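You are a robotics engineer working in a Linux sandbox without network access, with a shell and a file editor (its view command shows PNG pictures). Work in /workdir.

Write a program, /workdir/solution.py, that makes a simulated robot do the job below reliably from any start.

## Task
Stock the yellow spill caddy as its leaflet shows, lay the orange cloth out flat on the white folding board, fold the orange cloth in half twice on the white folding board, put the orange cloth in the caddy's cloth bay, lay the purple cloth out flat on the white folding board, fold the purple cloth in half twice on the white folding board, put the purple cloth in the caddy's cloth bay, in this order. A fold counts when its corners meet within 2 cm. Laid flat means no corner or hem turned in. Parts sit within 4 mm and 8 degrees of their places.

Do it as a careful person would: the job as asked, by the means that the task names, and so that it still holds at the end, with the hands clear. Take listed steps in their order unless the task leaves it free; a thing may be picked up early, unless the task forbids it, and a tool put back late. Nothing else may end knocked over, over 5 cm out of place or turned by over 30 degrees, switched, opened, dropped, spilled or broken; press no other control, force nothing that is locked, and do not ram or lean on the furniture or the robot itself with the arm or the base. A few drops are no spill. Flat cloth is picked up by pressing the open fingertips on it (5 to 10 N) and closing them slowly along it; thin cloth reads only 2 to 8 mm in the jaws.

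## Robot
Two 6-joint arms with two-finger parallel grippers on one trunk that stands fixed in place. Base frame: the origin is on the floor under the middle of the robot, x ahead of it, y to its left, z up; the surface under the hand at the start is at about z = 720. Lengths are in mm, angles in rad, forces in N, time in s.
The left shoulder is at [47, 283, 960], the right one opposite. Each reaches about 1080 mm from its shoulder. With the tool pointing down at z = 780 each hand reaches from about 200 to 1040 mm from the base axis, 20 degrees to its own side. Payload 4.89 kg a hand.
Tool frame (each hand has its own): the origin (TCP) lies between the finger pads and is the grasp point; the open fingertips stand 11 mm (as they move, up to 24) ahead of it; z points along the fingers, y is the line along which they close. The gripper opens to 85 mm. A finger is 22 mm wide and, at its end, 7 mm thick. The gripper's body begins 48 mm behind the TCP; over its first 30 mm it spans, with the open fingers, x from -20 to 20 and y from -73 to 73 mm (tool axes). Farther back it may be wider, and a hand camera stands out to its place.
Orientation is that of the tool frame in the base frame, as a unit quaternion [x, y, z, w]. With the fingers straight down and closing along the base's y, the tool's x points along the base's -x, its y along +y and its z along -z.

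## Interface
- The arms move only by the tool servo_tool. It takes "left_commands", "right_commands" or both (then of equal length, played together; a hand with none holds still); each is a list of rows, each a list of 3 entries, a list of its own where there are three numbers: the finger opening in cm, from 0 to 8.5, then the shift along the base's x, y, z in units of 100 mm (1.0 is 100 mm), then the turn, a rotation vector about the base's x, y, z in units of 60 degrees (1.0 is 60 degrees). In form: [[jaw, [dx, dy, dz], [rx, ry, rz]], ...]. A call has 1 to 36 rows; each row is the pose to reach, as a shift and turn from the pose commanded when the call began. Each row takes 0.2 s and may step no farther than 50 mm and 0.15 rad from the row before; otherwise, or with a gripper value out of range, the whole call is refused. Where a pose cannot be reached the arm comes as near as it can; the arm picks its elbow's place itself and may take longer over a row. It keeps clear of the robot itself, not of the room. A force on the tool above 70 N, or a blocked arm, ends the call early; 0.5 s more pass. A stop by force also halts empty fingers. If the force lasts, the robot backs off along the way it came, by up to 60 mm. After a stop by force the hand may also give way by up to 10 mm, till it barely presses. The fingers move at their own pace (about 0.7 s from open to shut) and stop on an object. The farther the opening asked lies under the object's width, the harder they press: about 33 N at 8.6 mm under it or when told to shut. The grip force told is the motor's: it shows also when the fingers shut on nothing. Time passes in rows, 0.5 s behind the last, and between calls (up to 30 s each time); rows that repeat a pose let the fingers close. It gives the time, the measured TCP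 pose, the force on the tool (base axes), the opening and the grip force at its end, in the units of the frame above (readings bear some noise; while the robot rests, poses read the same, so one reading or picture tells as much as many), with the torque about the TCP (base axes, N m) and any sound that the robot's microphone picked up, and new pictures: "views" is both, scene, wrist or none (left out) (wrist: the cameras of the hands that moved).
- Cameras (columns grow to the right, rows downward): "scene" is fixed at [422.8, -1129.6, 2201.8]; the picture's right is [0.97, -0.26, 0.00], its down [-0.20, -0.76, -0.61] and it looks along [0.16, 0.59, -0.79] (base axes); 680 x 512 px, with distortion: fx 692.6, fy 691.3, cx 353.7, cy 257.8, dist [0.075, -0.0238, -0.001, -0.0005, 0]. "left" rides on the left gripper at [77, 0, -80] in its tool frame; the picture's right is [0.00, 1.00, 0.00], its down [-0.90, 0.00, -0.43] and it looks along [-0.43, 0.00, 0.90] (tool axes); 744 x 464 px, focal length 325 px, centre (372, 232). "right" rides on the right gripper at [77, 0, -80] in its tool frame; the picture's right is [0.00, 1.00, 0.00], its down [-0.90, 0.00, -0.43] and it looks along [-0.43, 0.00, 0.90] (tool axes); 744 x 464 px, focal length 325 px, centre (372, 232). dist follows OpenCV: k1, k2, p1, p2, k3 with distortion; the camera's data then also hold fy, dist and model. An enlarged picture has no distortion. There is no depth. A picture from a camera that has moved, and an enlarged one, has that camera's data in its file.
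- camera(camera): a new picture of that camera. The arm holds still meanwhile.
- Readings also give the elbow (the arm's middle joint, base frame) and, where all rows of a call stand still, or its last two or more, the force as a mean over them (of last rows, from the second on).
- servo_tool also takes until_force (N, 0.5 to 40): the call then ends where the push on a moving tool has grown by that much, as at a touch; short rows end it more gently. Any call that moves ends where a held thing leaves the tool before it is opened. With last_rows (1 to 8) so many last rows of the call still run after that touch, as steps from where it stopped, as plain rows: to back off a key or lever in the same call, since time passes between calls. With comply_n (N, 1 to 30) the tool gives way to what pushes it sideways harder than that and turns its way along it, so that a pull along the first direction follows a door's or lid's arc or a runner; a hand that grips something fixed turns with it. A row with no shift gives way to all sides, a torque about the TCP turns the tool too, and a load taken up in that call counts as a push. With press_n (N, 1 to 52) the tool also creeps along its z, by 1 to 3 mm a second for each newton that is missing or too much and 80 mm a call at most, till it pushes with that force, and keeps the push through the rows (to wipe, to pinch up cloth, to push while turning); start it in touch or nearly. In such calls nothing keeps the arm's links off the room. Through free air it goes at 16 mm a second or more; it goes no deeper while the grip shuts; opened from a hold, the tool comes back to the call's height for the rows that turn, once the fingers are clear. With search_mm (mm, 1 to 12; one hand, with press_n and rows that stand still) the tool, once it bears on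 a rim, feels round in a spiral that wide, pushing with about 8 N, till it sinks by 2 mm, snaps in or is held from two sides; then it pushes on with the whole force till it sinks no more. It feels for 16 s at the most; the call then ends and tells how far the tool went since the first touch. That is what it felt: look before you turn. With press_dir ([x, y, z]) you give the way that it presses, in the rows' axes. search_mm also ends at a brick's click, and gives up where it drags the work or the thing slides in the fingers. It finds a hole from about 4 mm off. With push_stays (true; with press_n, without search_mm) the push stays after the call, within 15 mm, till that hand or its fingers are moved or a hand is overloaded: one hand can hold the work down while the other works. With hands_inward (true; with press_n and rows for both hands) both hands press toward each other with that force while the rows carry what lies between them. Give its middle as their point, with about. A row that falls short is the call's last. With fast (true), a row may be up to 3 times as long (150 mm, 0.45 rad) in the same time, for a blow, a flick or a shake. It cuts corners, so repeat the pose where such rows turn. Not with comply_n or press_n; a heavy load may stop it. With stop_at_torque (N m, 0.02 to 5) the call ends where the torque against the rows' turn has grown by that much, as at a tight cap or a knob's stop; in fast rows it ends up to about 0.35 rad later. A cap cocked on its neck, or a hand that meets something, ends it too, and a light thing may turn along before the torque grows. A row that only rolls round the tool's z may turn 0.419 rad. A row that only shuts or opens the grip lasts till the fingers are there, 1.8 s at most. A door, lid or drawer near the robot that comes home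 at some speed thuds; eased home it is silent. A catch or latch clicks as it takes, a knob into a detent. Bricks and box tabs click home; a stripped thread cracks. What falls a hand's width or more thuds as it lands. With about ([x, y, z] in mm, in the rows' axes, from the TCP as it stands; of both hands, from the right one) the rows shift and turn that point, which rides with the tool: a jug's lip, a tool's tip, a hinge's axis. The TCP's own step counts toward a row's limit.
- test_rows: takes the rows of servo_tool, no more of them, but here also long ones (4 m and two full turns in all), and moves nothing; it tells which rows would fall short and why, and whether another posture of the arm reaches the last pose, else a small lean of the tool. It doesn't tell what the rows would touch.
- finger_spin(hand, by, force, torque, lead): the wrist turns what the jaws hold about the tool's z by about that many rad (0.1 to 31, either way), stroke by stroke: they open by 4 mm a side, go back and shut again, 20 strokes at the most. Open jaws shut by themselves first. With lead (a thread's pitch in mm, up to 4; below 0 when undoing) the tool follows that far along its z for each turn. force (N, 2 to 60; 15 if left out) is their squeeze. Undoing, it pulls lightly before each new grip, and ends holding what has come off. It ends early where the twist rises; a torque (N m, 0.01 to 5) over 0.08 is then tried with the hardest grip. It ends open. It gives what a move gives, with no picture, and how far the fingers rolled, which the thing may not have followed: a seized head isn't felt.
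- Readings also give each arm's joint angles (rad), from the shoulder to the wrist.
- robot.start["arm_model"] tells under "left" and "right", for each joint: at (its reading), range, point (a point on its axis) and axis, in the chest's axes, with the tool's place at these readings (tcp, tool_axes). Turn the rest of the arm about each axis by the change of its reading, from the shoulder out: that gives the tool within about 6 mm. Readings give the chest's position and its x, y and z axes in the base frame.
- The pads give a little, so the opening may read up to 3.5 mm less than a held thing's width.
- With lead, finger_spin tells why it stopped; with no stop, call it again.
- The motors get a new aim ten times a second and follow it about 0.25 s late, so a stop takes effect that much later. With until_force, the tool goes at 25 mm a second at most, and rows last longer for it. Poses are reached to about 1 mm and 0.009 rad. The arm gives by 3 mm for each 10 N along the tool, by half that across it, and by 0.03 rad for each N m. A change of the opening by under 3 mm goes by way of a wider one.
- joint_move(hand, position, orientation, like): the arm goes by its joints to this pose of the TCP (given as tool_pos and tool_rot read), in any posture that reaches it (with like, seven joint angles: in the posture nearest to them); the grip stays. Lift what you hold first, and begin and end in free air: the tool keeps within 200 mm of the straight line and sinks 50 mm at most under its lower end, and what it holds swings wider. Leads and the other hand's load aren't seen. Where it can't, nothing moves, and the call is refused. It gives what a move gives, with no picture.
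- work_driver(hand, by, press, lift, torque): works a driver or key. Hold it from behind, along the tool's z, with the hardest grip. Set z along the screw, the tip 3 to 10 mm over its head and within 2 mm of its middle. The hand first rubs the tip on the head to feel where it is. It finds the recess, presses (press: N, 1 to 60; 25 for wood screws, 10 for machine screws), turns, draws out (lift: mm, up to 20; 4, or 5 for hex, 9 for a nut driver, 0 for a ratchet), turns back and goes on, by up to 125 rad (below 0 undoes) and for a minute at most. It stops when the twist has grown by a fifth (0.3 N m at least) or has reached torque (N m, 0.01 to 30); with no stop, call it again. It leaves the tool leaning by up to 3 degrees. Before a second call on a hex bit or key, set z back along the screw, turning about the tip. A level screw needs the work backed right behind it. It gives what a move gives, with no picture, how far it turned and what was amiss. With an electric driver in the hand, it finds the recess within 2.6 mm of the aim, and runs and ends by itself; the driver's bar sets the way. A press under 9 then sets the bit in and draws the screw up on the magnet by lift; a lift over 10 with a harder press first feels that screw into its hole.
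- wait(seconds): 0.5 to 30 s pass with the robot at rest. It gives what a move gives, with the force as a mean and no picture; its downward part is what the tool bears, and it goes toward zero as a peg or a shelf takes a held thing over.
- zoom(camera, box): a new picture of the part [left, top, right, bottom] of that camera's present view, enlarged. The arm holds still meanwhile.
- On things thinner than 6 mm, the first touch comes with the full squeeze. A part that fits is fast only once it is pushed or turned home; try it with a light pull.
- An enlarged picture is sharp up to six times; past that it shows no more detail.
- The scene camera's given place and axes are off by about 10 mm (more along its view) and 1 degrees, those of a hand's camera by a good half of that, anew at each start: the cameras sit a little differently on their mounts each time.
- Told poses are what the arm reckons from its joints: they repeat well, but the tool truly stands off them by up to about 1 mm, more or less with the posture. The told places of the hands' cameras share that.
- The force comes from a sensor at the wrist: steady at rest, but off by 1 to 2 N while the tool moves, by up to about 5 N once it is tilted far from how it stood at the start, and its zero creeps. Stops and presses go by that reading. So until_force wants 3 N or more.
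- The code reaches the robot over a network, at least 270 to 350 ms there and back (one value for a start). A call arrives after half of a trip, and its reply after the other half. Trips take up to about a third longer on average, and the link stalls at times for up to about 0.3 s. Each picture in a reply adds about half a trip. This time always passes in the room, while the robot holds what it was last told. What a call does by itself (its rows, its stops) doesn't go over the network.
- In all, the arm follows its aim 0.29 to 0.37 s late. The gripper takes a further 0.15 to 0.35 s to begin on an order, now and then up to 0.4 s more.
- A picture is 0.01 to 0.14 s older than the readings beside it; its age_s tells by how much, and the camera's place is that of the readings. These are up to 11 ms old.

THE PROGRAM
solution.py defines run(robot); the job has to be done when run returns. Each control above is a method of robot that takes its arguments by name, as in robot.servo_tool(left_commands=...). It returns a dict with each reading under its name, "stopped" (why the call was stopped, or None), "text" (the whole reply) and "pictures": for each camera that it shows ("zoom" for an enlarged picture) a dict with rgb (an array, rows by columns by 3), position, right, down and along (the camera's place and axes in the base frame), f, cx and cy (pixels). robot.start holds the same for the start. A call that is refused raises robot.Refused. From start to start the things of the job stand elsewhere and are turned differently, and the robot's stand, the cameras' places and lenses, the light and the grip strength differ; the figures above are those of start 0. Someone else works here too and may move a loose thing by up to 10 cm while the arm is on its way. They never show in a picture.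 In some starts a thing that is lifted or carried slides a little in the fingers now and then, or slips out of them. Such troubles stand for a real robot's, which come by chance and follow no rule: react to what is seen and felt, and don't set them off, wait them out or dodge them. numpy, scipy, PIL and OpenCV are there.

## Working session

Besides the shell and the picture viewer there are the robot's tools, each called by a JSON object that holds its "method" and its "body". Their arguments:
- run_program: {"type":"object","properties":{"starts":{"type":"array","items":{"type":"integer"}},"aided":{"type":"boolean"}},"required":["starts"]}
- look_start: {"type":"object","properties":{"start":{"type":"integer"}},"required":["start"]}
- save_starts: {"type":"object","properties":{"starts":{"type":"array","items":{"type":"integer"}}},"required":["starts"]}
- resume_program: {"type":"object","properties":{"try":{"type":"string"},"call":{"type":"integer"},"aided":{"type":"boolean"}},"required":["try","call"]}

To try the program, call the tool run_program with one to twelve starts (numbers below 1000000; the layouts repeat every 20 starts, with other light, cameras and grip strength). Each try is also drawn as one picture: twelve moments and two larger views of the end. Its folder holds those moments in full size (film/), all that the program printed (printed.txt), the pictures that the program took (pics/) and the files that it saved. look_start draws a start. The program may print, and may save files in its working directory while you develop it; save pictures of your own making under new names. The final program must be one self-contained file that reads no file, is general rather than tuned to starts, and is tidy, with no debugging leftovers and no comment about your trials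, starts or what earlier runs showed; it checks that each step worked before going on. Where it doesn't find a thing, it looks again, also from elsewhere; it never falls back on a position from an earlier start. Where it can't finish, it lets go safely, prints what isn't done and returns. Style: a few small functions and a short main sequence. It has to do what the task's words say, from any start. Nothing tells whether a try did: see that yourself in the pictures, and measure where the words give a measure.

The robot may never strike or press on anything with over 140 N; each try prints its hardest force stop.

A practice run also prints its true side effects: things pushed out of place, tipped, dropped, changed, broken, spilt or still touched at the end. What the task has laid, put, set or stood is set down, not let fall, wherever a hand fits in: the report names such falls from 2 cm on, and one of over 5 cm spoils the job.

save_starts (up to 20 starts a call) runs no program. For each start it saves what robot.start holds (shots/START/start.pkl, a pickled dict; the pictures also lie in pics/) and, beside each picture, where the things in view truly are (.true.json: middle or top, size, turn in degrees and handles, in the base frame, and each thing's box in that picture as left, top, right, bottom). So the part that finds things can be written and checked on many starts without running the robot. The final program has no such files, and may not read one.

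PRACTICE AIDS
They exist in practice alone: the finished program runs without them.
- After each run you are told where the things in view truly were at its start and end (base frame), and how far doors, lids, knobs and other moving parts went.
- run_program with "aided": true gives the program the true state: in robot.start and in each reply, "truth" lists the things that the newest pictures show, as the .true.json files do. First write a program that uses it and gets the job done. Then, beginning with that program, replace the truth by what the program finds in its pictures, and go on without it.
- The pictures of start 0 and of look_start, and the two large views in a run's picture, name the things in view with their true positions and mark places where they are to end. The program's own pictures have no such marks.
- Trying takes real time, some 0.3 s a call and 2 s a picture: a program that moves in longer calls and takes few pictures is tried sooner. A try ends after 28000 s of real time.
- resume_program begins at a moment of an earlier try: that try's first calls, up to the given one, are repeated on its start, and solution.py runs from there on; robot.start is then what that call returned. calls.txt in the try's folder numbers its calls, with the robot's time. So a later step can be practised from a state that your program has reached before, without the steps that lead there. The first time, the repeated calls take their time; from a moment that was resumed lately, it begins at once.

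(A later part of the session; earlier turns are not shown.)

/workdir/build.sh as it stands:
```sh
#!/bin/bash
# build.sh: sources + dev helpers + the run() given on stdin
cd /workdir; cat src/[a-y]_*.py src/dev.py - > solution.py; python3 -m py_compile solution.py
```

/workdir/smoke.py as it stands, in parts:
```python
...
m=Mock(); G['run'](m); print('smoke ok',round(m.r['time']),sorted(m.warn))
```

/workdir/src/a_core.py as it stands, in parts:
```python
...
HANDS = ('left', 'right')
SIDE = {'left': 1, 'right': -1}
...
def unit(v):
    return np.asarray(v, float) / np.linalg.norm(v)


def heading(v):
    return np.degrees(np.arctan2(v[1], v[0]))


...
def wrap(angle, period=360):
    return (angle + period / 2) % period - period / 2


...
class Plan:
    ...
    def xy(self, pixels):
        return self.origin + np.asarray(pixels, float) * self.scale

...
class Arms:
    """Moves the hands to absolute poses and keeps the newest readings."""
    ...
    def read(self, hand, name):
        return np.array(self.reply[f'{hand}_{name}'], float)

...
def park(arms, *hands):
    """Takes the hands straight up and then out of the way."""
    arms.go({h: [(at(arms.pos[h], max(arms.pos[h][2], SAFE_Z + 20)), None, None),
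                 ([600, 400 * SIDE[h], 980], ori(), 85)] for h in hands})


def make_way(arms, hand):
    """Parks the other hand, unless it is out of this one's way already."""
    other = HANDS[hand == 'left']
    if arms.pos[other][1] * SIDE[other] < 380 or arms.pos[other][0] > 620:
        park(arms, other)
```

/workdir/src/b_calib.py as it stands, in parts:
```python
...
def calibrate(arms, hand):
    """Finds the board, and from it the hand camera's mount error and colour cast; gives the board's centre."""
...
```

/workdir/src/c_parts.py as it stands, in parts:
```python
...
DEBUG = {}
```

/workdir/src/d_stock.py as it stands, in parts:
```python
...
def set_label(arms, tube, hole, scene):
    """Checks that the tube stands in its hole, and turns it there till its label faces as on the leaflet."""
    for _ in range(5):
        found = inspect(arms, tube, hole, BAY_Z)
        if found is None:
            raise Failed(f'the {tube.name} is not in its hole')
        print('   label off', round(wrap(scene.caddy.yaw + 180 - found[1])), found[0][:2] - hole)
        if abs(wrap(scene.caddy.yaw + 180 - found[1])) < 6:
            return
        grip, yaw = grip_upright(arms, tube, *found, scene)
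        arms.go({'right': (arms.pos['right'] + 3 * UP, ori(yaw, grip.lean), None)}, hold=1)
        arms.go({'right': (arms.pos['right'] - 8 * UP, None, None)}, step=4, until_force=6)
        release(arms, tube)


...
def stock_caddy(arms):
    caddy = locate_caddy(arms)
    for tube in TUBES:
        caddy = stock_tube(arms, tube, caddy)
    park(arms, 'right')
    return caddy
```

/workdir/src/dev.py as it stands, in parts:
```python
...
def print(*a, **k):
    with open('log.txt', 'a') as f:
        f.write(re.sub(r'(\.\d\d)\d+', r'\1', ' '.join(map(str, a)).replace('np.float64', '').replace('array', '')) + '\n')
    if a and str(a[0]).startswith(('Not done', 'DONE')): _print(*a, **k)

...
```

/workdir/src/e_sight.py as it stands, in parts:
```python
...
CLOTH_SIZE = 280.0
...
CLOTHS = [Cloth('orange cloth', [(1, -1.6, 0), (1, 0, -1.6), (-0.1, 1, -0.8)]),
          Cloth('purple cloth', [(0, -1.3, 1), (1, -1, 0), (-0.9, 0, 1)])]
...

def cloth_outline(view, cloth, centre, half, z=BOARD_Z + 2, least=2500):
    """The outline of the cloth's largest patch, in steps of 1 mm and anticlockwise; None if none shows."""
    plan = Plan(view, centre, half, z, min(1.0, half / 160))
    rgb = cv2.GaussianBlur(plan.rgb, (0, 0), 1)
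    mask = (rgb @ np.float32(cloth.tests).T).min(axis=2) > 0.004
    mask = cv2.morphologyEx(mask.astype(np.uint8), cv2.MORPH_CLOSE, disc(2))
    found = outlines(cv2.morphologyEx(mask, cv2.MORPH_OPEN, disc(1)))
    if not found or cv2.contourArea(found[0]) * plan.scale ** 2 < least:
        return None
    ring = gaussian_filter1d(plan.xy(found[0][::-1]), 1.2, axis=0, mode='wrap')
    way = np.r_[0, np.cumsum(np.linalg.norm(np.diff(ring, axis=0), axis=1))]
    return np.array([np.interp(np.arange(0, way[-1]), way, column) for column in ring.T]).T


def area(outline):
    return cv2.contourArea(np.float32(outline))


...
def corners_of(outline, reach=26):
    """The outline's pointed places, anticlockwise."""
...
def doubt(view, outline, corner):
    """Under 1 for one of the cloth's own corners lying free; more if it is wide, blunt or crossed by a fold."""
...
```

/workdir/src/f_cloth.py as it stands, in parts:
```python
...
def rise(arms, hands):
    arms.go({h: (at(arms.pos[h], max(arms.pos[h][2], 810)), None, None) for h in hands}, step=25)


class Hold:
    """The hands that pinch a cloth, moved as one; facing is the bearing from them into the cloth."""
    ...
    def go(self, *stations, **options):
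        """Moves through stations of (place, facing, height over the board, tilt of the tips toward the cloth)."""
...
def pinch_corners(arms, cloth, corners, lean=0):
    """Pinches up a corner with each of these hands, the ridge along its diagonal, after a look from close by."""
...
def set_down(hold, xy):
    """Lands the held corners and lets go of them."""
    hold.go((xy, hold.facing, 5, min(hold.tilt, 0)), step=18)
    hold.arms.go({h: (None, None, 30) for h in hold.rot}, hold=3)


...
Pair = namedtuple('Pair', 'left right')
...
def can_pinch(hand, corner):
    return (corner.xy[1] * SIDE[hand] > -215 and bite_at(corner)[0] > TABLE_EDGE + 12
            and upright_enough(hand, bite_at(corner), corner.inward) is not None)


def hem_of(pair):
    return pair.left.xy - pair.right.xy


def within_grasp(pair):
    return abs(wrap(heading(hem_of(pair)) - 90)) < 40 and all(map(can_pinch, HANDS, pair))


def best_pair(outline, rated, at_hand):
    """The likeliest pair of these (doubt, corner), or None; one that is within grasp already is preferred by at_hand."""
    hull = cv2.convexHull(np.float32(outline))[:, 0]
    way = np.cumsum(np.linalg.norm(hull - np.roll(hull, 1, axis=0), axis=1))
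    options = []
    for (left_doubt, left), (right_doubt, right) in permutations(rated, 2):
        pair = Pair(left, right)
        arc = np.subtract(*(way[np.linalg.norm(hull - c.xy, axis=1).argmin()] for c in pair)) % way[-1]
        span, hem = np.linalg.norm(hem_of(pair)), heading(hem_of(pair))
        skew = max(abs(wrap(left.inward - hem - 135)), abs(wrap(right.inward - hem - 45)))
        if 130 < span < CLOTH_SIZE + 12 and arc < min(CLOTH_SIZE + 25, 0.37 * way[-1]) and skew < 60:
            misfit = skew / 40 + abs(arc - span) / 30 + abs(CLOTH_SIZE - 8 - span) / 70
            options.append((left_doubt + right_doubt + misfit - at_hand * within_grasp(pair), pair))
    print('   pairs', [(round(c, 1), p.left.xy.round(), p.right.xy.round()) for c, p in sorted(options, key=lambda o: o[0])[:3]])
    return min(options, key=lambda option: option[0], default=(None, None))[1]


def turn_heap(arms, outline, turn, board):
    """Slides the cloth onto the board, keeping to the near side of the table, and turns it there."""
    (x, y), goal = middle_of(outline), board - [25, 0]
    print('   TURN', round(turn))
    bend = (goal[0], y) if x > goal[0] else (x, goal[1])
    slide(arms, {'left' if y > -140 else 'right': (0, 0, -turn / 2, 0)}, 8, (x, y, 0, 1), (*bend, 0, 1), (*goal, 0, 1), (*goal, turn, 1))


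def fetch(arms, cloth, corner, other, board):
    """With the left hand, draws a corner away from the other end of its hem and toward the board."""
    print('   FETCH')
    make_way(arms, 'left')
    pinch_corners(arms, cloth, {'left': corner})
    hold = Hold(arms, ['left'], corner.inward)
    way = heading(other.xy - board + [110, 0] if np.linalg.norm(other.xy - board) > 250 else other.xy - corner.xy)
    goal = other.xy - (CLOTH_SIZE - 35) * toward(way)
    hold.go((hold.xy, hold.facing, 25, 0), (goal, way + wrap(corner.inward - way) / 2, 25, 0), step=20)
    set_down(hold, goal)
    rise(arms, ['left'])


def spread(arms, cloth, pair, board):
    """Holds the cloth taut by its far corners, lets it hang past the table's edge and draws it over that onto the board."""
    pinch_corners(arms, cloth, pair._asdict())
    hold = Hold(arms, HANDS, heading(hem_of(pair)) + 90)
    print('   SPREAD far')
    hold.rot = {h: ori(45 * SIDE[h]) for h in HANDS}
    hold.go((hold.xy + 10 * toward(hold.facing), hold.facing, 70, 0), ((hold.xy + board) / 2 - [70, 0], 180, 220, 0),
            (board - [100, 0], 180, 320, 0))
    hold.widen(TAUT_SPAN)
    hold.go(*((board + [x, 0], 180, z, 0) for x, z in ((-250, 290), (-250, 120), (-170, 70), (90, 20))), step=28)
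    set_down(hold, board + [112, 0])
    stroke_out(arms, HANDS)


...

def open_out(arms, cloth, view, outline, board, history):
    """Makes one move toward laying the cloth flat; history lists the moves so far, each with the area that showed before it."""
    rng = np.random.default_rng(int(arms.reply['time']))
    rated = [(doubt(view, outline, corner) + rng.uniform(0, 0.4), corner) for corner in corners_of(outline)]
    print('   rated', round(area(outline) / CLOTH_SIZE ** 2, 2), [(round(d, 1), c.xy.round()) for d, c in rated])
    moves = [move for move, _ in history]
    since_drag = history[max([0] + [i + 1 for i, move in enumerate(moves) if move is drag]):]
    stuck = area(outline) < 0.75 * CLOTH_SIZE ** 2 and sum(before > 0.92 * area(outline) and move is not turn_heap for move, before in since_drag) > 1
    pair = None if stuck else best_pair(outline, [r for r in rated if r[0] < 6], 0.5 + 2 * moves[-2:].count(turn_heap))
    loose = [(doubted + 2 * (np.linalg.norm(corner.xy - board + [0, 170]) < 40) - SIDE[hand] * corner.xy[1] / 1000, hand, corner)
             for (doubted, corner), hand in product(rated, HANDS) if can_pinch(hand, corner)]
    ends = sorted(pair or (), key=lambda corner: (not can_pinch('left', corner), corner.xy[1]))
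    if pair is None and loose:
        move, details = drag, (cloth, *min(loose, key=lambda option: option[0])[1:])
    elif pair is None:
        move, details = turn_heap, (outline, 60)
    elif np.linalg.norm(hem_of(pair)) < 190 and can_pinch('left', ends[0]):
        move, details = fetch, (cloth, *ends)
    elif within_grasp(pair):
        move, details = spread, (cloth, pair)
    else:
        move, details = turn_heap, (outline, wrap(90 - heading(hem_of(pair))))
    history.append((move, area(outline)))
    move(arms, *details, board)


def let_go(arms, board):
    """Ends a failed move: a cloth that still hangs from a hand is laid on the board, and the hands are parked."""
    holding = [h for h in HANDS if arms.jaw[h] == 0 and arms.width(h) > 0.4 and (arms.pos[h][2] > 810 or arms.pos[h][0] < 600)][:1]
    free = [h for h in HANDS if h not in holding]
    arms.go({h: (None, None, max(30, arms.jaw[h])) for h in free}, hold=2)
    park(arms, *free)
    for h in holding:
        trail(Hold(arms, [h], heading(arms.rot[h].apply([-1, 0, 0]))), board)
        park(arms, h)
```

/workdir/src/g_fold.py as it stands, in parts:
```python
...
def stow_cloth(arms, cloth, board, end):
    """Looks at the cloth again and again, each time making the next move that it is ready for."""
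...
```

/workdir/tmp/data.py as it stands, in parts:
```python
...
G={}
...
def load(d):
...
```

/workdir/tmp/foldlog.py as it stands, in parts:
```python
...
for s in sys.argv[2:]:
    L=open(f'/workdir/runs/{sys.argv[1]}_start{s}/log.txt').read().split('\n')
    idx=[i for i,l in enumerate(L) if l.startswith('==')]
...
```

```bash
cd /workdir && python3 - <<'E'
p='src/f_cloth.py'; s=open(p).read()
a=s.index('def best_pair'); b=s.index('def turn_heap')
s=s[:a]+'''def likely_pairs(outline, rated):
    """Those pairs of these (doubt, corner) that may end one hem, each with its own doubt."""
    hull = cv2.convexHull(np.float32(outline))[:, 0]
    way = np.cumsum(np.linalg.norm(hull - np.roll(hull, 1, axis=0), axis=1))
    for (left_doubt, left), (right_doubt, right) in permutations(rated, 2):
        pair = Pair(left, right)
        arc = np.subtract(*(way[np.linalg.norm(hull - c.xy, axis=1).argmin()] for c in pair)) % way[-1]
        span, hem = np.linalg.norm(hem_of(pair)), heading(hem_of(pair))
        skew = max(abs(wrap(left.inward - hem - 135)), abs(wrap(right.inward - hem - 45)))
        if 130 < span < CLOTH_SIZE + 12 and arc < min(CLOTH_SIZE + 25, 0.37 * way[-1]) and skew < 60:
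            yield left_doubt + right_doubt + skew / 40 + abs(arc - span) / 30 + abs(CLOTH_SIZE - 8 - span) / 70, pair


'''+s[b:]
a=s.index('def fetch'); b=s.index('def spread')
s=s[:a]+'''def fetch_goal(corner, other, board):
    """A place a hem's length from the other corner: toward the board if that is far, else straight on."""
    way = unit(board - [110, 0] - other.xy if np.linalg.norm(other.xy - board) > 250 else corner.xy - other.xy)
    return np.clip(other.xy + DEBUG.get('fetch', 245) * way, board - [140, 200], board + [140, 400])


def fetch(arms, cloth, corner, other, board):
    """With the left hand, draws a corner away from the other end of its hem."""
    print('   FETCH', corner.xy, other.xy)
    make_way(arms, 'left')
    pinch_corners(arms, cloth, {'left': corner})
    hold, goal = Hold(arms, ['left'], corner.inward), fetch_goal(corner, other, board)
    hold.go((hold.xy, hold.facing, 25, 0), (goal, corner.inward + wrap(heading(other.xy - goal) - corner.inward) / 2, 25, 0), step=20)
    set_down(hold, goal)
    rise(arms, ['left'])


'''+s[b:]
a=s.index('def open_out'); b=s.index('def let_go')
s=s[:a]+'''def moves_by_pair(cloth, outline, pair, board, last):
    """The moves that may follow these last ones on the way to spreading the cloth by this pair, as (cost, move, its details)."""
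    if np.linalg.norm(hem_of(pair)) < 190:
        for corner, other in permutations(pair):
            if can_pinch('left', corner):
                backward = abs(wrap(heading(corner.xy - fetch_goal(corner, other, board)) - corner.inward))
                yield 0.5 + backward / 45, fetch, (cloth, corner, other)
    elif within_grasp(pair):
        yield 4 * (last[-1:] == [spread]), spread, (cloth, pair)
    else:
        turn = wrap(90 - heading(hem_of(pair)))
        yield 0.5 + abs(turn) / 150 + 2 * last.count(turn_heap), turn_heap, (outline, turn)


def open_out(arms, cloth, view, outline, board, history):
    """Makes one move toward laying the cloth flat; history lists the moves so far, each with the area that showed before it."""
    rng = np.random.default_rng(len(history))
    rated = [(doubt(view, outline, corner) + rng.uniform(0, 0.4), corner) for corner in corners_of(outline)]
    print('   rated', round(area(outline) / CLOTH_SIZE ** 2, 2), [(round(d, 1), c.xy.round()) for d, c in rated])
    moves = [move for move, _ in history]
    since_drag = history[max([0] + [i + 1 for i, move in enumerate(moves) if move is drag]):]
    idle = sum(before > 0.92 * area(outline) and move is not turn_heap for move, before in since_drag)
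    options = [(doubted + cost, move, details) for doubted, pair in likely_pairs(outline, [r for r in rated if r[0] < 6])
               for cost, move, details in moves_by_pair(cloth, outline, pair, board, moves[-2:])]
    print('   pairs', [(round(c, 1), m.__name__) for c, m, d in sorted(options, key=lambda o: o[0])[:4]])
    if not options or idle > 1 and area(outline) < 0.75 * CLOTH_SIZE ** 2:
        options = [(doubted + 2 * (np.linalg.norm(corner.xy - board + [0, 170]) < 40) - SIDE[hand] * corner.xy[1] / 1000,
                    drag, (cloth, hand, corner)) for (doubted, corner), hand in product(rated, HANDS) if can_pinch(hand, corner)]
    _, move, details = min(options, key=lambda option: option[0], default=(0, turn_heap, (outline, 60)))
    history.append((move, area(outline)))
    move(arms, *details, board)


'''+s[b:]
open(p,'w').write(s)
p='src/d_stock.py'; s=open(p).read()
s=s.replace("if abs(wrap(scene.caddy.yaw + 180 - found[1])) < 6:","if abs(wrap(scene.caddy.yaw + 180 - found[1])) < 5:")
open(p,'w').write(s)
E
cat > tmp/full.py <<'E'

def run(robot):
    import os
    arms = Arms(robot); v = int(abs(arms.pos['left'][0]) * 10) % 2, int(abs(arms.pos['right'][0]) * 10) % 2
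    DEBUG.update(cap=1050, fetch=(245, 270)[v[0]], up=(3, 5)[v[1]])
    try:
        park(arms, *HANDS)
        board = np.mean([calibrate(arms, hand) for hand in HANDS], axis=0)
        print('VARIANT', '%d%d' % v); print('CAL', board, arms.mount, arms.gain, os.getcwd())
        caddy = stock_caddy(arms)
        print('CADDY', caddy, arms.reply['time'])
        for cloth, end in zip(CLOTHS, (1, -1)):
            DEBUG['cloth'] = cloth.name; DEBUG.pop('true', None)
            stow_cloth(arms, cloth, board, end)
            print('DONE', cloth.name, arms.reply['time'])
    except (Failed, robot.Refused) as trouble:
        print('Not done:', trouble)
    park(arms, *HANDS)
E
./build.sh < tmp/full.py; python3 smoke.py; cat tmp/data.py | head -40
```

```text
DONE orange cloth 197.0
DONE purple cloth 315.7999999999999
smoke ok 320 []
"""dataset of (view, true corners) for each find_cloth zoom in a run"""
import re,glob,json,os,numpy as np,cv2
G={}
exec(''.join(open(f).read() for f in sorted(glob.glob('/workdir/src/[a-y]_*.py')) if not f.endswith('dev.py')),G)
G['print']=lambda *a,**k:None
def nums(s): return np.array([float(x) for x in re.findall(r'-?\d+\.?\d*(?:e-?\d+)?',s.replace('float32',''))])
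def load(d):
    L=open(d+'/log.txt').read().split('\n')
    cal=[l for l in L if l.startswith('CAL')]
    if not cal: return []
    v=nums(cal[0]); mount={'left':v[2:8],'right':v[8:14]}; gain={'left':v[14:17],'right':v[17:20]}
    zs=sorted(glob.glob(d+'/pics/*zoom.png'),key=lambda f:int(os.path.basename(f).split('_')[0])); out=[]; tr=None; seen=[]
    for l in L:
        if l.strip().startswith('true'): tr=(np.array(json.loads(l[l.index('[['):l.index(']]')+2])),float(l.split('open')[1].split()[0]))
        if l.startswith('== seen'): seen.append((tr,l))
    for f,(tr,l) in zip(zs,seen):
        p=json.load(open(f[:-4]+'.json')); p['rgb']=cv2.imread(f)[...,::-1].copy()
        n=int(os.path.basename(f).split('_')[0]); h='left' if glob.glob(d+'/pics/%03d_left.png'%(n-1)) else 'right'
        out.append(dict(f=f,view=G['View'](p,mount[h],gain[h]),true=tr[0],open=tr[1],cloth=G['CLOTHS']['purple' in l],tag=l))
    return out
```

```bash
cd /workdir && sed -i "s/if l.startswith('== seen'): seen/if l.startswith('== '): seen/" tmp/data.py && cat > tmp/dec.py <<'E'
import sys,glob; sys.path.insert(0,'tmp')
from data import *
np.set_printoptions(precision=0,suppress=True)
def fake(name):
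    def f(arms,*d): print('     ->',name,[np.round(getattr(x,'xy',x)) if not isinstance(x,G['Pair']) else [c.xy.round() for c in x] for x in d[1:-1] if not isinstance(x,str)])
    f.__name__=name; return f
for n in ('fetch','spread','turn_heap','drag'): G[n]=fake(n)
G['print']=lambda *a,**k: print('    ',*[str(x).replace('np.float64','').replace('array','') for x in a]) if 'pairs' in a[0] else None
for s in sys.argv[2].split(','):
    D=load(f'/workdir/runs/{sys.argv[1]}_start{s}')
    for k,e in enumerate(D):
        if eval(sys.argv[3],{},dict(e,k=k,p='purple' in e['tag'])):
            o=G['cloth_outline'](e['view'],e['cloth'],e['true'][:,:2].mean(0),260)
            print(s,k,e['tag'][:30],e['true'][:,:2].tolist()); G['open_out'](None,e['cloth'],e['view'],o,np.array([785.,30]),[])
E
python3 tmp/dec.py 069 48,51,53,54,55 "k<2 or p and open<0.7 and 'seen 0' in tag" 2>&1 | cut -c1-170
```

```text
48 0 == seen 0 orange open 0.34 top [[745, 402], [621, 398], [648, 230], [787, 245]]
        pairs [((10.1), 'fetch'), ((11.6), 'fetch'), ((12.4), 'fetch'), ((12.5), 'fetch')]
     -> fetch [array([651., 232.]), array([623., 398.])]
48 1 == seen 0 orange open 0.55 top [[800, 386], [567, 354], [653, 125], [749, 207]]
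        pairs [((5.0), 'spread'), ((5.2), 'turn_heap'), ((5.3), 'turn_heap'), ((7.7), 'spread')]
     -> spread [[array([799., 384.]), array([761., 171.])]]
51 0 == seen 0 orange open 0.34 top [[745, 402], [621, 398], [648, 230], [787, 245]]
        pairs [((9.9), 'fetch'), ((11.4), 'fetch'), ((11.7), 'fetch'), ((12.3), 'fetch')]
     -> fetch [array([647., 232.]), array([620., 398.])]
51 1 == seen 0 orange open 0.59 top [[805, 384], [557, 349], [656, 125], [749, 205]]
        pairs [((4.6), 'turn_heap'), ((4.9), 'spread'), ((5.0), 'turn_heap')]
     -> turn_heap [np.float64(-97.0)]
53 0 == seen 0 orange open 0.34 top [[745, 402], [621, 398], [648, 230], [787, 245]]
        pairs [((9.3), 'fetch'), ((10.9), 'fetch'), ((11.5), 'fetch'), ((11.9), 'fetch')]
     -> fetch [array([650., 232.]), array([621., 398.])]
53 1 == seen 0 orange open 0.61 top [[802, 385], [569, 371], [652, 126], [761, 136]]
        pairs [((3.4), 'spread'), ((4.5), 'turn_heap'), ((5.6), 'turn_heap'), ((8.8), 'spread')]
     -> spread [[array([799., 382.]), array([759., 135.])]]
53 12 == seen 0 purple open 0.34 top [[958, 425], [866, 414], [864, 229], [1009, 255]]
        pairs [((10.0), 'fetch'), ((10.5), 'fetch'), ((10.7), 'fetch'), ((11.2), 'fetch')]
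     -> fetch [array([862., 231.]), array([1021.,  286.])]
53 13 == seen 0 purple open 0.38 top [[947, 207], [874, 422], [778, 250], [795, 211]]
        pairs [((5.6), 'turn_heap'), ((6.4), 'fetch'), ((7.6), 'fetch'), ((9.2), 'fetch')]
     -> turn_heap [np.float64(-19.0)]
53 14 == seen 0 purple open 0.38 top [[804, 144], [916, 369], [740, 277], [737, 227]]
        pairs [((8.9), 'fetch'), ((10.2), 'turn_heap'), ((10.2), 'fetch'), ((10.4), 'fetch')]
     -> fetch [array([802., 142.]), array([930., 279.])]
53 15 == seen 0 purple open 0.41 top [[739, 90], [920, 274], [727, 303], [718, 220]]
        pairs [((6.0), 'turn_heap'), ((10.3), 'turn_heap')]
     -> turn_heap [np.float64(44.0)]
53 16 == seen 0 purple open 0.59 top [[787, -127], [880, 92], [751, 214], [633, 19]]
        pairs [((3.9), 'spread'), ((5.8), 'fetch'), ((5.9), 'turn_heap'), ((6.5), 'fetch')]
     -> spread [[array([879.,  91.]), array([ 787., -129.])]]
54 0 == seen 0 orange open 0.34 top [[745, 402], [621, 399], [648, 231], [787, 245]]
        pairs [((10.3), 'fetch'), ((11.5), 'fetch'), ((12.5), 'fetch'), ((12.8), 'fetch')]
     -> fetch [array([660., 222.]), array([632., 389.])]
54 1 == seen 0 orange open 0.66 top [[793, 393], [562, 368], [657, 124], [771, 125]]
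        pairs [((3.5), 'spread'), ((5.1), 'turn_heap'), ((5.3), 'turn_heap')]
     -> spread [[array([794., 390.]), array([772., 125.])]]
54 9 == seen 0 purple open 0.34 top [[958, 426], [865, 414], [864, 229], [1009, 256]]
        pairs [((10.6), 'fetch'), ((10.7), 'fetch'), ((10.9), 'fetch'), ((11.8), 'fetch')]
     -> fetch [array([864., 233.]), array([1022.,  287.])]
54 10 == seen 0 purple open 0.38 top [[947, 215], [873, 427], [782, 250], [782, 247]]
        pairs [((6.0), 'turn_heap'), ((7.1), 'fetch'), ((8.3), 'fetch'), ((8.4), 'fetch')]
     -> turn_heap [np.float64(-20.0)]
54 11 == seen 0 purple open 0.38 top [[951, 217], [873, 428], [782, 250], [782, 247]]
        pairs [((5.9), 'turn_heap'), ((6.8), 'fetch'), ((8.4), 'fetch'), ((8.5), 'fetch')]
     -> turn_heap [np.float64(-21.0)]
54 12 == seen 0 purple open 0.34 top [[795, 152], [923, 364], [752, 257], [752, 249]]
        pairs [((9.7), 'fetch'), ((10.3), 'fetch'), ((10.9), 'fetch'), ((11.1), 'fetch')]
     -> fetch [array([796., 151.]), array([924., 275.])]
54 13 == seen 0 purple open 0.47 top [[774, 75], [781, -156], [816, -12], [666, 146]]
        pairs [((8.1), 'turn_heap'), ((8.7), 'fetch'), ((9.5), 'fetch')]
     -> turn_heap [np.float64(-50.0)]
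54 14 == seen 0 purple open 0.58 top [[789, 2], [704, -238], [892, -55], [669, 90]]
        pairs [((4.2), 'turn_heap'), ((5.8), 'turn_heap')]
     -> turn_heap [np.float64(-57.0)]
54 15 == seen 0 purple open 0.59 top [[829, 40], [592, -60], [856, -71], [802, 189]]
        pairs [((3.7), 'spread'), ((5.4), 'turn_heap'), ((8.8), 'turn_heap')]
     -> spread [[array([805., 188.]), array([857., -69.])]]
55 0 == seen 0 orange open 0.34 top [[745, 402], [621, 398], [648, 230], [787, 245]]
        pairs [((9.8), 'fetch'), ((11.3), 'fetch'), ((12.5), 'fetch'), ((13.4), 'fetch')]
     -> fetch [array([649., 232.]), array([622., 396.])]
55 1 == seen 0 orange open 0.63 top [[768, 393], [573, 383], [655, 127], [765, 132]]
        pairs [((4.5), 'spread'), ((5.2), 'turn_heap'), ((6.0), 'turn_heap')]
     -> spread [[array([775., 387.]), array([763., 132.])]]
```

```bash
cd /workdir && grep -m1 "rated" runs/069_start54/log.txt | cut -c1-250; ./build.sh < tmp/full.py
```

```text
   rated 0.3 [((4.0), ([651., 232.])), ((4.4), ([792., 237.])), ((8.5), ([800., 319.])), ((5.8), ([746., 398.])), ((11.6), ([711., 404.])), ((2.9), ([623., 397.]))]
```

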